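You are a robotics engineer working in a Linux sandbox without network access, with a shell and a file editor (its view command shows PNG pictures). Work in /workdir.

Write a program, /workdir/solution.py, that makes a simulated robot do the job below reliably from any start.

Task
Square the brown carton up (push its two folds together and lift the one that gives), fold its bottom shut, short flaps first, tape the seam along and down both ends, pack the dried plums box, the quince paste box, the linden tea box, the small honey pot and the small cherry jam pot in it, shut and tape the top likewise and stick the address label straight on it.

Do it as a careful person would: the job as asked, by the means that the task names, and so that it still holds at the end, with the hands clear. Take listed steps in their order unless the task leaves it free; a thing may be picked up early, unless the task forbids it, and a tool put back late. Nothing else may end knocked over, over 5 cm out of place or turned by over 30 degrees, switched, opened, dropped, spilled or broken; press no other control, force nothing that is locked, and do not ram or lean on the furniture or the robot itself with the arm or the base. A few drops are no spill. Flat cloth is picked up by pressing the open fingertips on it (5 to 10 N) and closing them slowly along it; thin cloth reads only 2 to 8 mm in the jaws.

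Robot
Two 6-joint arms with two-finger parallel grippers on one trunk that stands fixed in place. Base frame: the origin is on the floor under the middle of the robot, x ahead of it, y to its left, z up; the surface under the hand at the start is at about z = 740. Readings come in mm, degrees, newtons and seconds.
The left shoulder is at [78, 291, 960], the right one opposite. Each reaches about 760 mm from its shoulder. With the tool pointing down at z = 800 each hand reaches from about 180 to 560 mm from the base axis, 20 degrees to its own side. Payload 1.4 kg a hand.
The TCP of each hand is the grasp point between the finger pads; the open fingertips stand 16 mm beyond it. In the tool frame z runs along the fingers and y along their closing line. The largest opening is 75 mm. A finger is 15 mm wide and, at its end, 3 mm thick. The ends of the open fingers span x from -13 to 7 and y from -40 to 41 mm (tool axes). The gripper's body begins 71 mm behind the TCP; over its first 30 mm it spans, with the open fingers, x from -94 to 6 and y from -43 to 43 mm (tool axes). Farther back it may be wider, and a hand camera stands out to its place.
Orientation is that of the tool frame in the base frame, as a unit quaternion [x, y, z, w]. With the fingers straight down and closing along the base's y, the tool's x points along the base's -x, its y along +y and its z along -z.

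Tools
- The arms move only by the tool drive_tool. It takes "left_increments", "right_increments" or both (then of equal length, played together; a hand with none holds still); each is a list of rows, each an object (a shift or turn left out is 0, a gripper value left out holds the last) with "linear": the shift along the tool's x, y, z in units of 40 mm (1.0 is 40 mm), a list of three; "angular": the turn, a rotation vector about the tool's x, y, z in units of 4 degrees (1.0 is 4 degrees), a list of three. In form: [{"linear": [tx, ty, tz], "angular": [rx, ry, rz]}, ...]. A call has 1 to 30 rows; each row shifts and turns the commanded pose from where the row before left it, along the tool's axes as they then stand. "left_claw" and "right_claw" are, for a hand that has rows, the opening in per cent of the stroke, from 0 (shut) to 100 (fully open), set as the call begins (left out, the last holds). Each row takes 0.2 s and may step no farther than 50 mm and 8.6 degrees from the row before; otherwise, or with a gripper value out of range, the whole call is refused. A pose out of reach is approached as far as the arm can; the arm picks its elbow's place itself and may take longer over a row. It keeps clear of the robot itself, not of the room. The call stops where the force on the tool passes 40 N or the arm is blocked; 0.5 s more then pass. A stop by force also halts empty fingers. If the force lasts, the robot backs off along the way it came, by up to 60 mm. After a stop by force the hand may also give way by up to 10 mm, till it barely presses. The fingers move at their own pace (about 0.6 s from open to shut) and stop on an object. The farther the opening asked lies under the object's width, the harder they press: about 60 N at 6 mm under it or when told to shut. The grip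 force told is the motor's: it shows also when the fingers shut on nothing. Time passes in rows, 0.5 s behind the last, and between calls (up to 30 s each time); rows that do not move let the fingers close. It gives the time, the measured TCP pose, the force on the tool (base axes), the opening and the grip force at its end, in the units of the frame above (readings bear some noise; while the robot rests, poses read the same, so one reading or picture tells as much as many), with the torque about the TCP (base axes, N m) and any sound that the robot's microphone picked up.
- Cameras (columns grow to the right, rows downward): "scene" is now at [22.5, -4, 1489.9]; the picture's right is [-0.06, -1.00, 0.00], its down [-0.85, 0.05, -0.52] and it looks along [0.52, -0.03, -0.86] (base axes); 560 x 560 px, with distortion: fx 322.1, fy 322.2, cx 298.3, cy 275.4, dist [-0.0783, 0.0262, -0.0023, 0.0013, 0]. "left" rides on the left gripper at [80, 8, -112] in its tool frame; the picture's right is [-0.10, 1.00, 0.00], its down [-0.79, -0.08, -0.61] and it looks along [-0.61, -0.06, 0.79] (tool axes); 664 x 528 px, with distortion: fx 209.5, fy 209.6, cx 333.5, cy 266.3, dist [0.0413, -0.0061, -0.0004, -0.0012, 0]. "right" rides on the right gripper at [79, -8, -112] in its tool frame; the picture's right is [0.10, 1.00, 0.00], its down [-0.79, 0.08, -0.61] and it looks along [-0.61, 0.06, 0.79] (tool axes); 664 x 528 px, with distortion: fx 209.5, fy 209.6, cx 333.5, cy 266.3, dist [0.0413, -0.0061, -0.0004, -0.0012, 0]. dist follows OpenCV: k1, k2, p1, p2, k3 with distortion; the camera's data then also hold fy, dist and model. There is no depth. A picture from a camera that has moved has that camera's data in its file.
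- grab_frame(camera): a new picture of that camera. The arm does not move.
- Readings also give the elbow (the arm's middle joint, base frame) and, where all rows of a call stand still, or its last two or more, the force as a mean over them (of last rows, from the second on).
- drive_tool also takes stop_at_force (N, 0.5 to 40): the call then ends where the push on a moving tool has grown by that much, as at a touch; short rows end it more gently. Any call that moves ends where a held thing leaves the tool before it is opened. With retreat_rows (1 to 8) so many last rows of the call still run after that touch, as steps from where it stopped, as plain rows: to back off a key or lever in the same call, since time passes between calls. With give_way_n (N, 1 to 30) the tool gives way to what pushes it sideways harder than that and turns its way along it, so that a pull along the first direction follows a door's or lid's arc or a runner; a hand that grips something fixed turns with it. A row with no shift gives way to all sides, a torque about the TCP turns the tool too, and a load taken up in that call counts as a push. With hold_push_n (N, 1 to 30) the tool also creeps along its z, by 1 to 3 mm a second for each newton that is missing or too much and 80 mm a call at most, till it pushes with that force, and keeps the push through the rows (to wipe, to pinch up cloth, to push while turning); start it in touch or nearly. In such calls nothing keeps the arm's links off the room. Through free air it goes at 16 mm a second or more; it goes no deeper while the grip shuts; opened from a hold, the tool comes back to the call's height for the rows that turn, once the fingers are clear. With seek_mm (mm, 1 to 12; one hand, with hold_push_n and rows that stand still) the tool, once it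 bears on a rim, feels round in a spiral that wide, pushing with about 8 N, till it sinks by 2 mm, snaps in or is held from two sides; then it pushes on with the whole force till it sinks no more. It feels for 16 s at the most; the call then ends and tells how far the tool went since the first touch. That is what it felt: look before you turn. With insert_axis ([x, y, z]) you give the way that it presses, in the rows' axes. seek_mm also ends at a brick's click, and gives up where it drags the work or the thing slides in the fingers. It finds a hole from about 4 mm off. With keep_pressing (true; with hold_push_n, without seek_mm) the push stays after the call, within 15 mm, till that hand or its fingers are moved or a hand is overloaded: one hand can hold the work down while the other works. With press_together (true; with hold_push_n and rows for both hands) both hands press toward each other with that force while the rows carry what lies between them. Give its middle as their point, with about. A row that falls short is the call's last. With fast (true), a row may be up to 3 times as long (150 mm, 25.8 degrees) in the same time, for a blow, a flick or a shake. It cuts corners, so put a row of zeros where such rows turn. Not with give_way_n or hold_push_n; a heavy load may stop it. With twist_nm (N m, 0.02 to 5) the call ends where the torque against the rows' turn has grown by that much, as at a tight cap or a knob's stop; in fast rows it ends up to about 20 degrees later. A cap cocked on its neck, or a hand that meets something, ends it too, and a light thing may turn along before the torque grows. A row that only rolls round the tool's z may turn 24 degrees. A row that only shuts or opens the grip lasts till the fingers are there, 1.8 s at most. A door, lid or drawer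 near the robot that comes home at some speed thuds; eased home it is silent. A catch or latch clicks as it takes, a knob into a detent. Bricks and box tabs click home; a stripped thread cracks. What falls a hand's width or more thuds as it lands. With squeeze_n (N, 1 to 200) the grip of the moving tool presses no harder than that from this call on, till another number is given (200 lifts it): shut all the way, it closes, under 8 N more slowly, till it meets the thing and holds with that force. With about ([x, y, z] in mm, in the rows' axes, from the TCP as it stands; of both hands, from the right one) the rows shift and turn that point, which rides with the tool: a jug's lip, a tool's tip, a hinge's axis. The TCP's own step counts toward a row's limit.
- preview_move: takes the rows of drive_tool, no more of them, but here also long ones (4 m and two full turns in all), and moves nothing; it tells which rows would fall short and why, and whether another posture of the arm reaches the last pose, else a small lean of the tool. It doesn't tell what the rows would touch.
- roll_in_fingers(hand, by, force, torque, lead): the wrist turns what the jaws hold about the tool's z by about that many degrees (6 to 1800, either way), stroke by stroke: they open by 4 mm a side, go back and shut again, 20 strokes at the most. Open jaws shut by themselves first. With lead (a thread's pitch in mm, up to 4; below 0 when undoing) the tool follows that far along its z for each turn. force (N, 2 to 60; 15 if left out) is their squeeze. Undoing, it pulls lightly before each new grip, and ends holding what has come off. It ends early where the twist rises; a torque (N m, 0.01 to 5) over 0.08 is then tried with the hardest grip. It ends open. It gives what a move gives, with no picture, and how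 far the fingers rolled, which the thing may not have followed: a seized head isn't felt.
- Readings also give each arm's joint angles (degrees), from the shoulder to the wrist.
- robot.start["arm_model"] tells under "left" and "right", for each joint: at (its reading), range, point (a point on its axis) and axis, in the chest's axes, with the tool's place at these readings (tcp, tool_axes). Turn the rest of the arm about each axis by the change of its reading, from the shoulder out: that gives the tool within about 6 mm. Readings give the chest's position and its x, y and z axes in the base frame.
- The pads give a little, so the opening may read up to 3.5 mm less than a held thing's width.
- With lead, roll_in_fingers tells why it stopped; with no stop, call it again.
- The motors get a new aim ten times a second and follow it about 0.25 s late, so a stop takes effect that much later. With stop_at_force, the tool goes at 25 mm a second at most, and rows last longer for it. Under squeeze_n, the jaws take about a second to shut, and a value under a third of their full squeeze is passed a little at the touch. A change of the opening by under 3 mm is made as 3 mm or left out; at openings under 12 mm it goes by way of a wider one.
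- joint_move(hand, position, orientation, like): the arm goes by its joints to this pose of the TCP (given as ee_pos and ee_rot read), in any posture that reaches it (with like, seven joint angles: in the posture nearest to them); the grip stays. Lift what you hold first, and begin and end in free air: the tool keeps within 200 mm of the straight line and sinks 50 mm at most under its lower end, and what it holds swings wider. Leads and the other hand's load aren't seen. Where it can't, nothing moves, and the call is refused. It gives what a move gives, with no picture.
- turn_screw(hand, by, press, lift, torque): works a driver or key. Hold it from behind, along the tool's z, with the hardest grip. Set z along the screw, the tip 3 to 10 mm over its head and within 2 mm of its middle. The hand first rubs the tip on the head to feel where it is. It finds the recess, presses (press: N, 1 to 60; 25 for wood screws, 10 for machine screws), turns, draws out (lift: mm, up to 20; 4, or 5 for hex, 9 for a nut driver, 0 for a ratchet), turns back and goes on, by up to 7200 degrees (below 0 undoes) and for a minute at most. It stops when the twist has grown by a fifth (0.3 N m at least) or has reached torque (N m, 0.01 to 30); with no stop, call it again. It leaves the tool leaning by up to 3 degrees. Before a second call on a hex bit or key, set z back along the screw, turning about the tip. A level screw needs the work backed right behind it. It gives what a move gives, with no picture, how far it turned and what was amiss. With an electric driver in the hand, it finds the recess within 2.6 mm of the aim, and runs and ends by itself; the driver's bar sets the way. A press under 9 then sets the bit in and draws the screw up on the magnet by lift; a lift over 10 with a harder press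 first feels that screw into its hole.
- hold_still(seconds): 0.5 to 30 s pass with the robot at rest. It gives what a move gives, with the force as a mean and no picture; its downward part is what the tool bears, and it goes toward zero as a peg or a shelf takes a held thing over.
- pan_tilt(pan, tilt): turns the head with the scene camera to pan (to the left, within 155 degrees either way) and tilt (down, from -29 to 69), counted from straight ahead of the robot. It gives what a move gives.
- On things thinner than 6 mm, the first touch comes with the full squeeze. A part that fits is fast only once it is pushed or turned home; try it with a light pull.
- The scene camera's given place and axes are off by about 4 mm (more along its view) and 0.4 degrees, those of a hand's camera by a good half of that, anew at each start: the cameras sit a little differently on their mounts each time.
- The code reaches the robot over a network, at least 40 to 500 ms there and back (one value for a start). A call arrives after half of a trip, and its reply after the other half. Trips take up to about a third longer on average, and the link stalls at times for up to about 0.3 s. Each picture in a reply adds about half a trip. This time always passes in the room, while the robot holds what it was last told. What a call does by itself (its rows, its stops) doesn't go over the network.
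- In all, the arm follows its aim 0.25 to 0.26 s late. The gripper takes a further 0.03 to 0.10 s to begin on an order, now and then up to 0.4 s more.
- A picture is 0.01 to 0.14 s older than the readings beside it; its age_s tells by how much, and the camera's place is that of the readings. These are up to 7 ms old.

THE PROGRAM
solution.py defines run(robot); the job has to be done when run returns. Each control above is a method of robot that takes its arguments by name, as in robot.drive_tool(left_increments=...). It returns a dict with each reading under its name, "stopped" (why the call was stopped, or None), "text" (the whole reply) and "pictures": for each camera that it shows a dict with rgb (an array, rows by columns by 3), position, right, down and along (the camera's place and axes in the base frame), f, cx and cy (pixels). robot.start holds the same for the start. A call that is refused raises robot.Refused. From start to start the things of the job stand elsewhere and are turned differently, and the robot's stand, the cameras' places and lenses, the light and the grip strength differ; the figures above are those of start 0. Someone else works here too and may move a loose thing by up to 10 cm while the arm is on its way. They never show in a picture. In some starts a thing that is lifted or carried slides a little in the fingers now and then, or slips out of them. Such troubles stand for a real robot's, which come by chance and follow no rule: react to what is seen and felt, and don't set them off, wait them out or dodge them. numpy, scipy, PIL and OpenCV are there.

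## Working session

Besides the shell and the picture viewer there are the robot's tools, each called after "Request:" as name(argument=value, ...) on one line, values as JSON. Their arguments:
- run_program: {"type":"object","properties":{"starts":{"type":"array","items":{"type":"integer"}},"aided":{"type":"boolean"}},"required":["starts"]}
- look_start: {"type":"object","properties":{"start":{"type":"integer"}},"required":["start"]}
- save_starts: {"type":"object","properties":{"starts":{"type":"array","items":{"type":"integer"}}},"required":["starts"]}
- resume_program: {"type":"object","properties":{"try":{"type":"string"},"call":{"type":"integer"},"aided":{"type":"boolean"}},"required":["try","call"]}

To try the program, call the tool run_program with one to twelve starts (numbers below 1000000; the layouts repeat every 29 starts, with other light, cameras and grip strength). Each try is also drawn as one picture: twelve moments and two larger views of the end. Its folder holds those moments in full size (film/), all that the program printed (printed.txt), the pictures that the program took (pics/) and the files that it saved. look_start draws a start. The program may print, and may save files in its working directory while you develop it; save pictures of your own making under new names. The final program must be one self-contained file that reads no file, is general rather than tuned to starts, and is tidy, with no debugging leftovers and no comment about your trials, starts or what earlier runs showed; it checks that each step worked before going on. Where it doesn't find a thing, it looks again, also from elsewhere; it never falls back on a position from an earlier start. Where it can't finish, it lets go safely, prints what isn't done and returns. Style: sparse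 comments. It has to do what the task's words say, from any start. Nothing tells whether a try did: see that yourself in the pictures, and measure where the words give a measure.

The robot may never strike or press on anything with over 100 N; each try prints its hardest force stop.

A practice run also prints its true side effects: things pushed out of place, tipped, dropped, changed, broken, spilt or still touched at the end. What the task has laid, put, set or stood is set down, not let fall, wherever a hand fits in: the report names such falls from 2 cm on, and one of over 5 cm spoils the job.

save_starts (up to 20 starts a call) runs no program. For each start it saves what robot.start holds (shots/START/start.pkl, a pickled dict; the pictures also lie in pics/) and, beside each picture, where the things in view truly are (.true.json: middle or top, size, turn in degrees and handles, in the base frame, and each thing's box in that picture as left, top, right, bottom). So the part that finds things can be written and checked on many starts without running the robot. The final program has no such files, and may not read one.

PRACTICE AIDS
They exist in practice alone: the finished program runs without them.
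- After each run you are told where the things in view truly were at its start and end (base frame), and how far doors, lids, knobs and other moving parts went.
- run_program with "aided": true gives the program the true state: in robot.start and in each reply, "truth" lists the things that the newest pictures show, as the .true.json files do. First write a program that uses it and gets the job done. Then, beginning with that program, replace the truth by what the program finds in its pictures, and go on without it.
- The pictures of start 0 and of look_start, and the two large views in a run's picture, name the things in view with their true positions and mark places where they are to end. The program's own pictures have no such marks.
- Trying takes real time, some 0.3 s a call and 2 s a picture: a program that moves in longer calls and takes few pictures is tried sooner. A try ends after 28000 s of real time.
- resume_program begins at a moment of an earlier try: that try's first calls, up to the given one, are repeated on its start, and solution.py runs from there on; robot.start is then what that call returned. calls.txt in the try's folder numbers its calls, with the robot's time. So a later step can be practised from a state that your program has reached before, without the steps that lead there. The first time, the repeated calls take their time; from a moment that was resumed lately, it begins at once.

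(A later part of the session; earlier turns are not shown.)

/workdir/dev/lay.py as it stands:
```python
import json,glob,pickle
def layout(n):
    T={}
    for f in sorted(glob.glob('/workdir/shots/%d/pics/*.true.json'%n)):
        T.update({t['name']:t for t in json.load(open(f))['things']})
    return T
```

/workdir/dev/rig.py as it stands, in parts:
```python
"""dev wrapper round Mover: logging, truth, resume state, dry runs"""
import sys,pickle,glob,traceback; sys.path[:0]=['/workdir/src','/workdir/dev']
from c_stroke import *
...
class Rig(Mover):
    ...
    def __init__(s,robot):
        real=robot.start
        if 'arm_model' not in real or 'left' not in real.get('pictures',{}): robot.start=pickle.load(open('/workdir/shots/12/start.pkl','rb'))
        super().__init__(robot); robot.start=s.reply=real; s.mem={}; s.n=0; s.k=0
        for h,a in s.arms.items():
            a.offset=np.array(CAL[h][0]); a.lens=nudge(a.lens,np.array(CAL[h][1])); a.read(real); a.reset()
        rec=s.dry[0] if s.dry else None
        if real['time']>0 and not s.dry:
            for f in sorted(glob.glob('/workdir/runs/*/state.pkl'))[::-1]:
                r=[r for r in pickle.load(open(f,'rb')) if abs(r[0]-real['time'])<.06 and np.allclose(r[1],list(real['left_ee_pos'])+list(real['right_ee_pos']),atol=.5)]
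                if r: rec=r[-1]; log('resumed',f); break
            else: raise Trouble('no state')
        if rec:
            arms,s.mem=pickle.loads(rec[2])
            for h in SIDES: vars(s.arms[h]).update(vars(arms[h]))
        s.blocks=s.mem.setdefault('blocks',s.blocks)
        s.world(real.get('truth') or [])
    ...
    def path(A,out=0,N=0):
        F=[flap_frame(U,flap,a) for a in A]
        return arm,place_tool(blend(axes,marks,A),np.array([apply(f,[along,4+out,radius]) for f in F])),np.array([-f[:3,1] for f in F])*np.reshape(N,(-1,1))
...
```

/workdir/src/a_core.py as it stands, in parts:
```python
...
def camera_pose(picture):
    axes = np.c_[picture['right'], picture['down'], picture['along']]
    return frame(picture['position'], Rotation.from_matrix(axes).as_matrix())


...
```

View /workdir/dev/m.png

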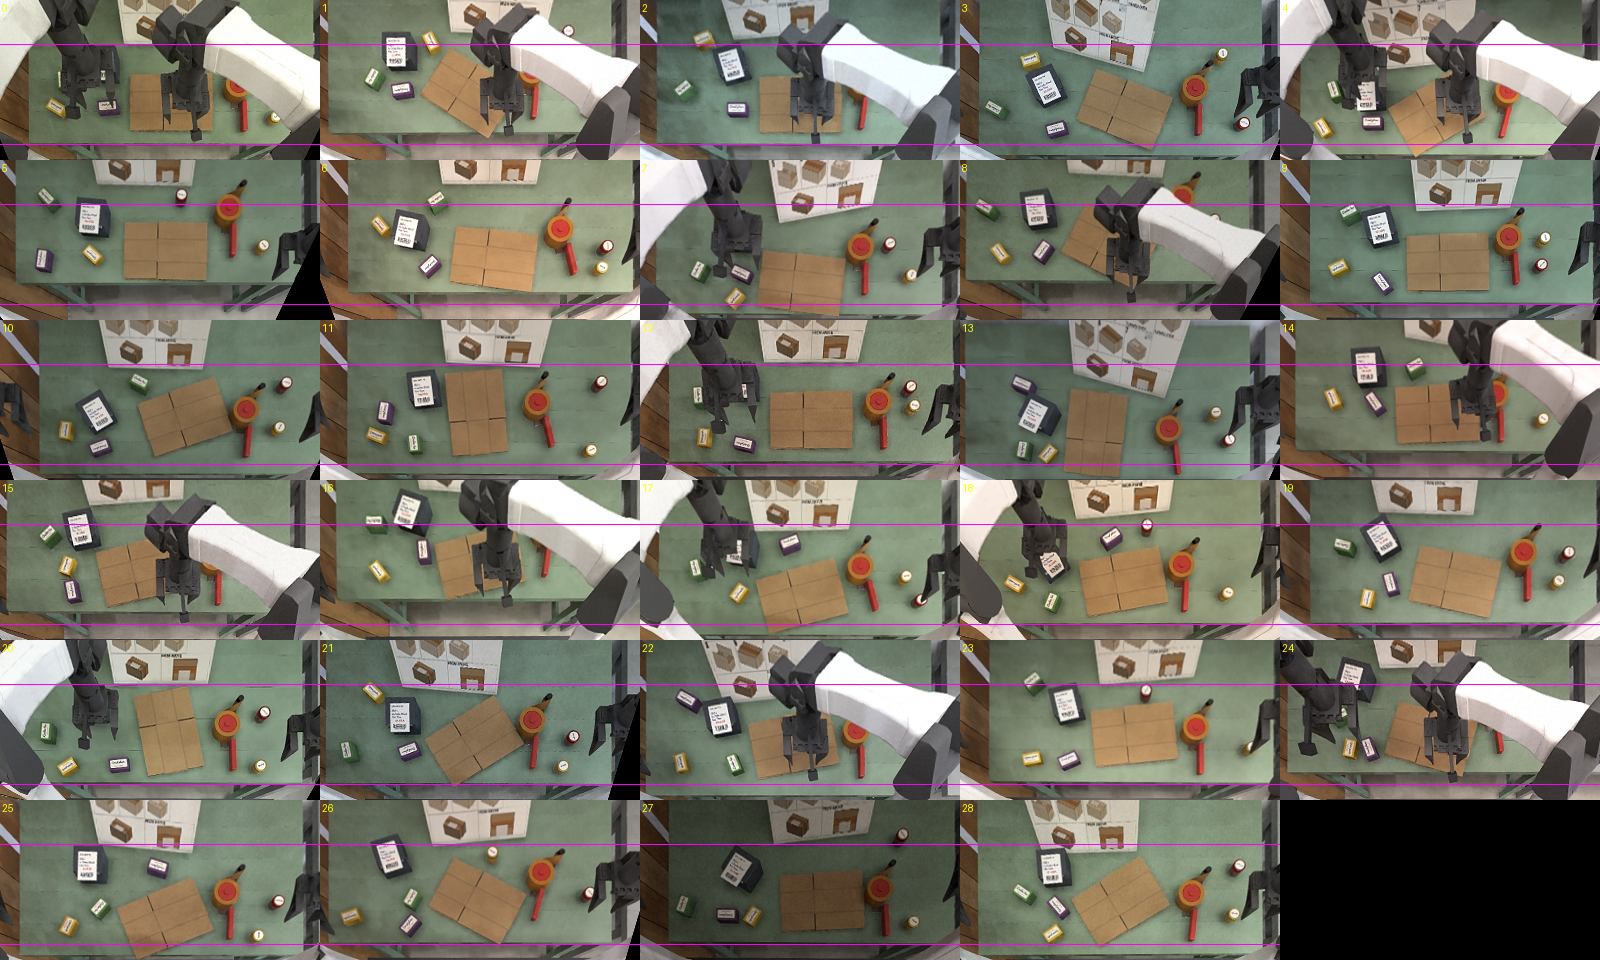

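```bash
cd /workdir
ls runs/*/fit.pkl; python3 dev/calmodel2.py $(dirname $(ls runs/*/fit.pkl)) | cut -c1-170
```

```text
runs/005_start12/fit.pkl
runs/005_start41/fit.pkl
runs/005_start12 left
           res pos 2.76 rot 0.48 [ 0.16 -0.19  0.98 -1.06  1.23  5.48]
  m        res pos 1.90 rot 0.30 [ 0.07 -0.24  1.23 -1.04  1.12  5.24 -1.81 -1.91  0.04 -0.05 -0.39  0.03]
  M        res pos 1.90 rot 0.30 
  mb       res pos 1.47 rot 0.27 
  mg       res pos 1.84 rot 0.30 [ 0.07 -0.31  0.04 -0.77  1.1   5.24 -1.88 -1.96  0.07 -0.05 -0.4   0.03  0.    0.01  0.2  -0.29  0.26  0.13]
  ms       res pos 1.87 rot 0.31 
  ml       res pos 1.66 rot 0.29 [-0.01 -0.42  1.34 -1.    1.12  5.26 -1.79 -1.92  1.12 -0.05 -0.34  0.04  0.44 -0.32 -0.44 -0.15  0.02 -0.1 ]
  me       res pos 1.64 rot 0.29 
  mE       res pos 1.65 rot 0.29 
  mk       res pos 1.70 rot 0.30 
  mbgl     res pos 1.35 rot 0.23 
  mbgleE   res pos 1.31 rot 0.23 
runs/005_start12 right
           res pos 6.43 rot 0.49 [-0.35 -1.24  1.33 -0.39  0.3   6.42]
  m        res pos 3.21 rot 0.36 [-0.16 -0.45  1.43 -1.34  0.25  6.73  2.28 -1.47 -7.69  0.06  0.09  0.09]
  M        res pos 3.20 rot 0.36 
  mb       res pos 1.60 rot 0.32 
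  mg       res pos 2.81 rot 0.38 [-0.15 -1.41  0.51 -1.21  0.29  6.75  2.43 -1.49 -6.62  0.02 -0.02  0.09  0.    0.1   0.15  0.21  0.59  0.15]
  ms       res pos 3.19 rot 0.32 
  ml       res pos 2.41 rot 0.38 [-0.15 -0.73  1.71 -1.09  0.31  6.76  2.17 -1.74 -6.5   0.    0.01  0.09  0.34 -0.22 -1.06 -0.88 -0.23 -0.07]
  me       res pos 2.40 rot 0.38 
  mE       res pos 2.39 rot 0.39 
  mk       res pos 2.22 rot 0.35 
  mbgl     res pos 1.42 rot 0.25 
  mbgleE   res pos 1.34 rot 0.24 
runs/005_start41 left
           res pos 4.29 rot 0.33 [ 0.18 -1.5   2.38 -1.07  1.18  5.16]
  m        res pos 2.32 rot 0.32 [ 0.18 -0.52  1.74 -1.36  1.22  5.11  2.85 -0.17 -5.36  0.05 -0.11 -0.03]
  M        res pos 2.32 rot 0.32 
  mb       res pos 1.72 rot 0.27 
  mg       res pos 2.24 rot 0.32 [ 0.17 -0.9   0.6  -1.09  1.2   5.1   2.8  -0.25 -5.2   0.06 -0.12 -0.03  0.    0.04  0.19 -0.26  0.2   0.2 ]
  ms       res pos 2.30 rot 0.32 
  ml       res pos 1.97 rot 0.29 [ 0.06 -0.8   1.92 -1.3   1.23  5.13  2.9  -0.24 -3.83  0.06 -0.04 -0.03  0.62 -0.27 -0.64 -0.28  0.11 -0.11]
  me       res pos 1.94 rot 0.29 
  mE       res pos 1.96 rot 0.30 
  mk       res pos 1.90 rot 0.31 
  mbgl     res pos 1.67 rot 0.24 
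  mbgleE   res pos 1.64 rot 0.24 
runs/005_start41 right
           res pos 7.04 rot 0.54 [-0.17 -1.6   1.74 -0.45  0.2   6.97]
  m        res pos 2.98 rot 0.37 [-0.12 -0.58  1.57 -1.45  0.26  6.99  4.13  0.98 -8.1  -0.29  0.23 -0.02]
  M        res pos 2.98 rot 0.37 
  mb       res pos 1.69 rot 0.35 
  mg       res pos 2.57 rot 0.38 [-0.11 -1.62  1.16 -1.34  0.3   6.99  4.28  0.97 -6.97 -0.33  0.14 -0.01  0.    0.11  0.06  0.26  0.53  0.18]
  ms       res pos 2.94 rot 0.35 
  ml       res pos 2.23 rot 0.37 [-0.13 -0.89  1.75 -1.15  0.31  6.99  4.2   0.74 -6.53 -0.33  0.21 -0.    0.46  0.07 -0.83 -0.78 -0.15 -0.09]
  me       res pos 2.20 rot 0.37 
  mE       res pos 2.19 rot 0.38 
  mk       res pos 2.01 rot 0.36 
  mbgl     res pos 1.58 rot 0.28 
  mbgleE   res pos 1.44 rot 0.29 
```

```bash
cd /workdir; cat > src/d_view.py <<'E'
from c_stroke import *


# ---------------------------------------------------------------- pictures

class View:
    """A picture with its camera's true pose. Colours are log ratios to the table's green: red/green, blue/green, green."""

    def __init__(self, picture, pose, hidden=np.zeros((0, 4))):
        self.pose, self.hidden = pose, hidden
        self.focal, self.middle = np.array([picture['f'], picture['fy']]), np.array([picture['cx'], picture['cy']])
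        self.dist = np.array(picture['dist'], float)
        self.rgb = cv2.GaussianBlur(np.asarray(picture['rgb'], np.float32), (0, 0), .6) + 6
        red, green, blue = np.log(self.rgb).transpose(2, 0, 1)
        colour = np.dstack([red - green, blue - green, green])
        greenish = colour[(colour[..., 0] < -.1) & (colour[..., 1] < -.03) & (green > 3.6)]
        self.green = np.median(greenish, 0) if len(greenish) > 500 else np.array([-.25, -.2, 4.8])
        self.colour = (colour - self.green).astype(np.float32)

    def project(self, points, pose=None):
        pose = self.pose if pose is None else pose
        v = (np.asarray(points, float) - pose[:3, 3]) @ pose[:3, :3]
        x, y = np.moveaxis(v[..., :2] / np.maximum(v[..., 2:], 1e-3), -1, 0)
        k1, k2, p1, p2, k3 = self.dist
        r = np.minimum(x * x + y * y, 5)
        k = 1 + r * (k1 + r * (k2 + r * k3))
        bent = np.stack([x * k + 2 * p1 * x * y + p2 * (r + 2 * x * x), y * k + 2 * p2 * x * y + p1 * (r + 2 * y * y)], -1)
        return bent * self.focal + self.middle

    def read(self, layer, pixels, outside=np.nan):
        flat = np.clip(pixels, -9, 9999).astype(np.float32).reshape(-1, 2)
        rows = np.pad(flat, ((0, -len(flat) % 1024), (0, 0))).reshape(-1, 1024, 2)
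        values = cv2.remap(layer, rows, None, cv2.INTER_LINEAR, borderValue=(outside,) * 4)
        return values.reshape(-1, *layer.shape[2:])[:len(flat)].reshape(*pixels.shape[:-1], *layer.shape[2:])

    def at(self, layer, points, outside=np.nan):
        return self.read(layer, self.project(points), outside)
E
cat > dev/s3.py <<'E'
import sys,pickle; sys.path[:0]=['/workdir/src','/workdir/dev']
from d_view import *
from lay import layout
import json
np.set_printoptions(precision=2,suppress=True,linewidth=200)
from PIL import Image,ImageDraw
S={}
W=Image.new('RGB',(1500,1000))
for n in range(29):
    st=pickle.load(open('/workdir/shots/%d/start.pkl'%n,'rb')); p=st['pictures']['scene']; v=View(p,camera_pose(p))
    if n%4==0: print(n,v.green)
    if n in(3,6,13,27,10,19):
        k=(3,6,13,27,10,19).index(n)
        g=np.stack(np.meshgrid(np.arange(800,250,-1.67),np.arange(600,-650,-1.67),[770],indexing='ij'),-1)[:,:,0]
        c=np.nan_to_num(v.at(v.colour,g)); im=np.clip(np.dstack([c[...,0]*200+60,c[...,2]*70+128,c[...,1]*200+128]),0,255).astype('u1')
        W.paste(Image.fromarray(im),(k%2*750,k//2*333))
W.save('/workdir/dev/m.png')
E
python3 dev/s3.py
```

```text
0 [-0.11 -0.25  4.82]
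4 [-0.1  -0.17  4.58]
8 [-0.11 -0.19  4.77]
12 [-0.11 -0.18  4.92]
16 [-0.12 -0.2   4.93]
20 [-0.15 -0.16  4.95]
24 [-0.11 -0.11  4.69]
28 [-0.12 -0.19  5.  ]
```

View /workdir/dev/m.png

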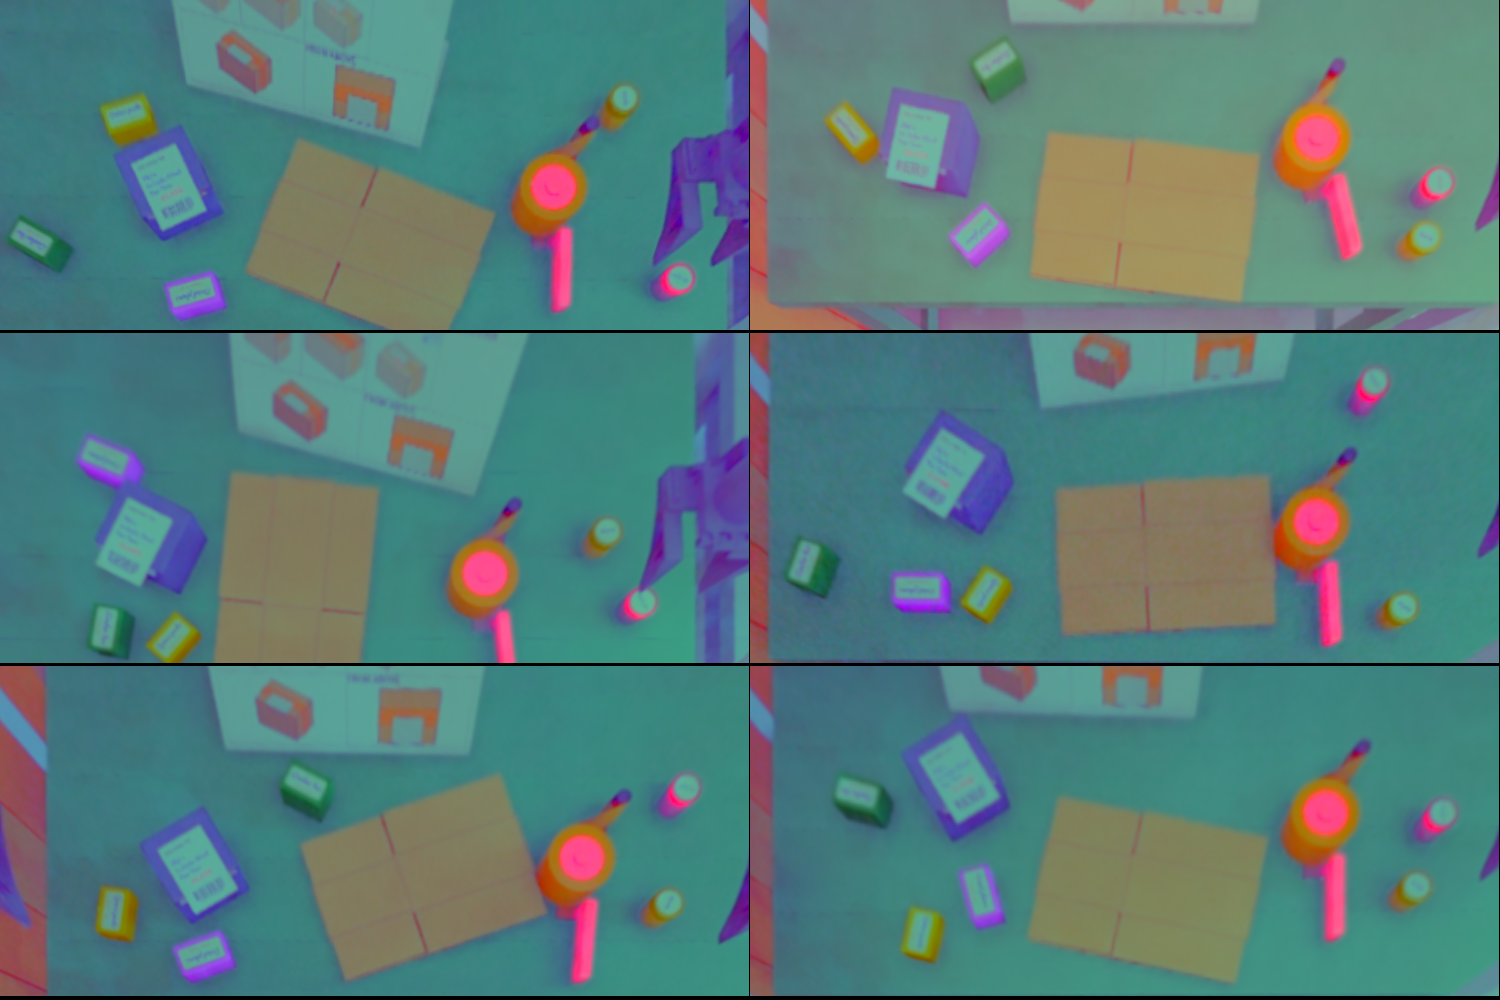

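```bash
cd /workdir && ls && wc -l src/*.py dev/*.py
```

```text
dev
pics
runs
shots
solution.py
src
start0
  280 src/a_core.py
  169 src/b_motion.py
  124 src/c_stroke.py
   37 src/d_view.py
   71 dev/calfit.py
   17 dev/calmodel.py
   43 dev/calmodel2.py
   11 dev/cam.py
   33 dev/dry.py
   37 dev/kin.py
    6 dev/lay.py
   37 dev/layouts.py
   41 dev/lib0.py
   16 dev/mont.py
   13 dev/ov.py
   18 dev/psearch.py
    7 dev/q.py
    7 dev/q2.py
  381 dev/rig.py
  143 dev/rig0.py
   20 dev/s1.py
   18 dev/s2.py
   17 dev/s3.py
   98 dev/steps.py
   12 dev/summ.py
    8 dev/ts2.py
   28 dev/tsearch.py
   16 dev/view.py
    5 dev/vs2.py
   35 dev/vsearch.py
 1748 total
```

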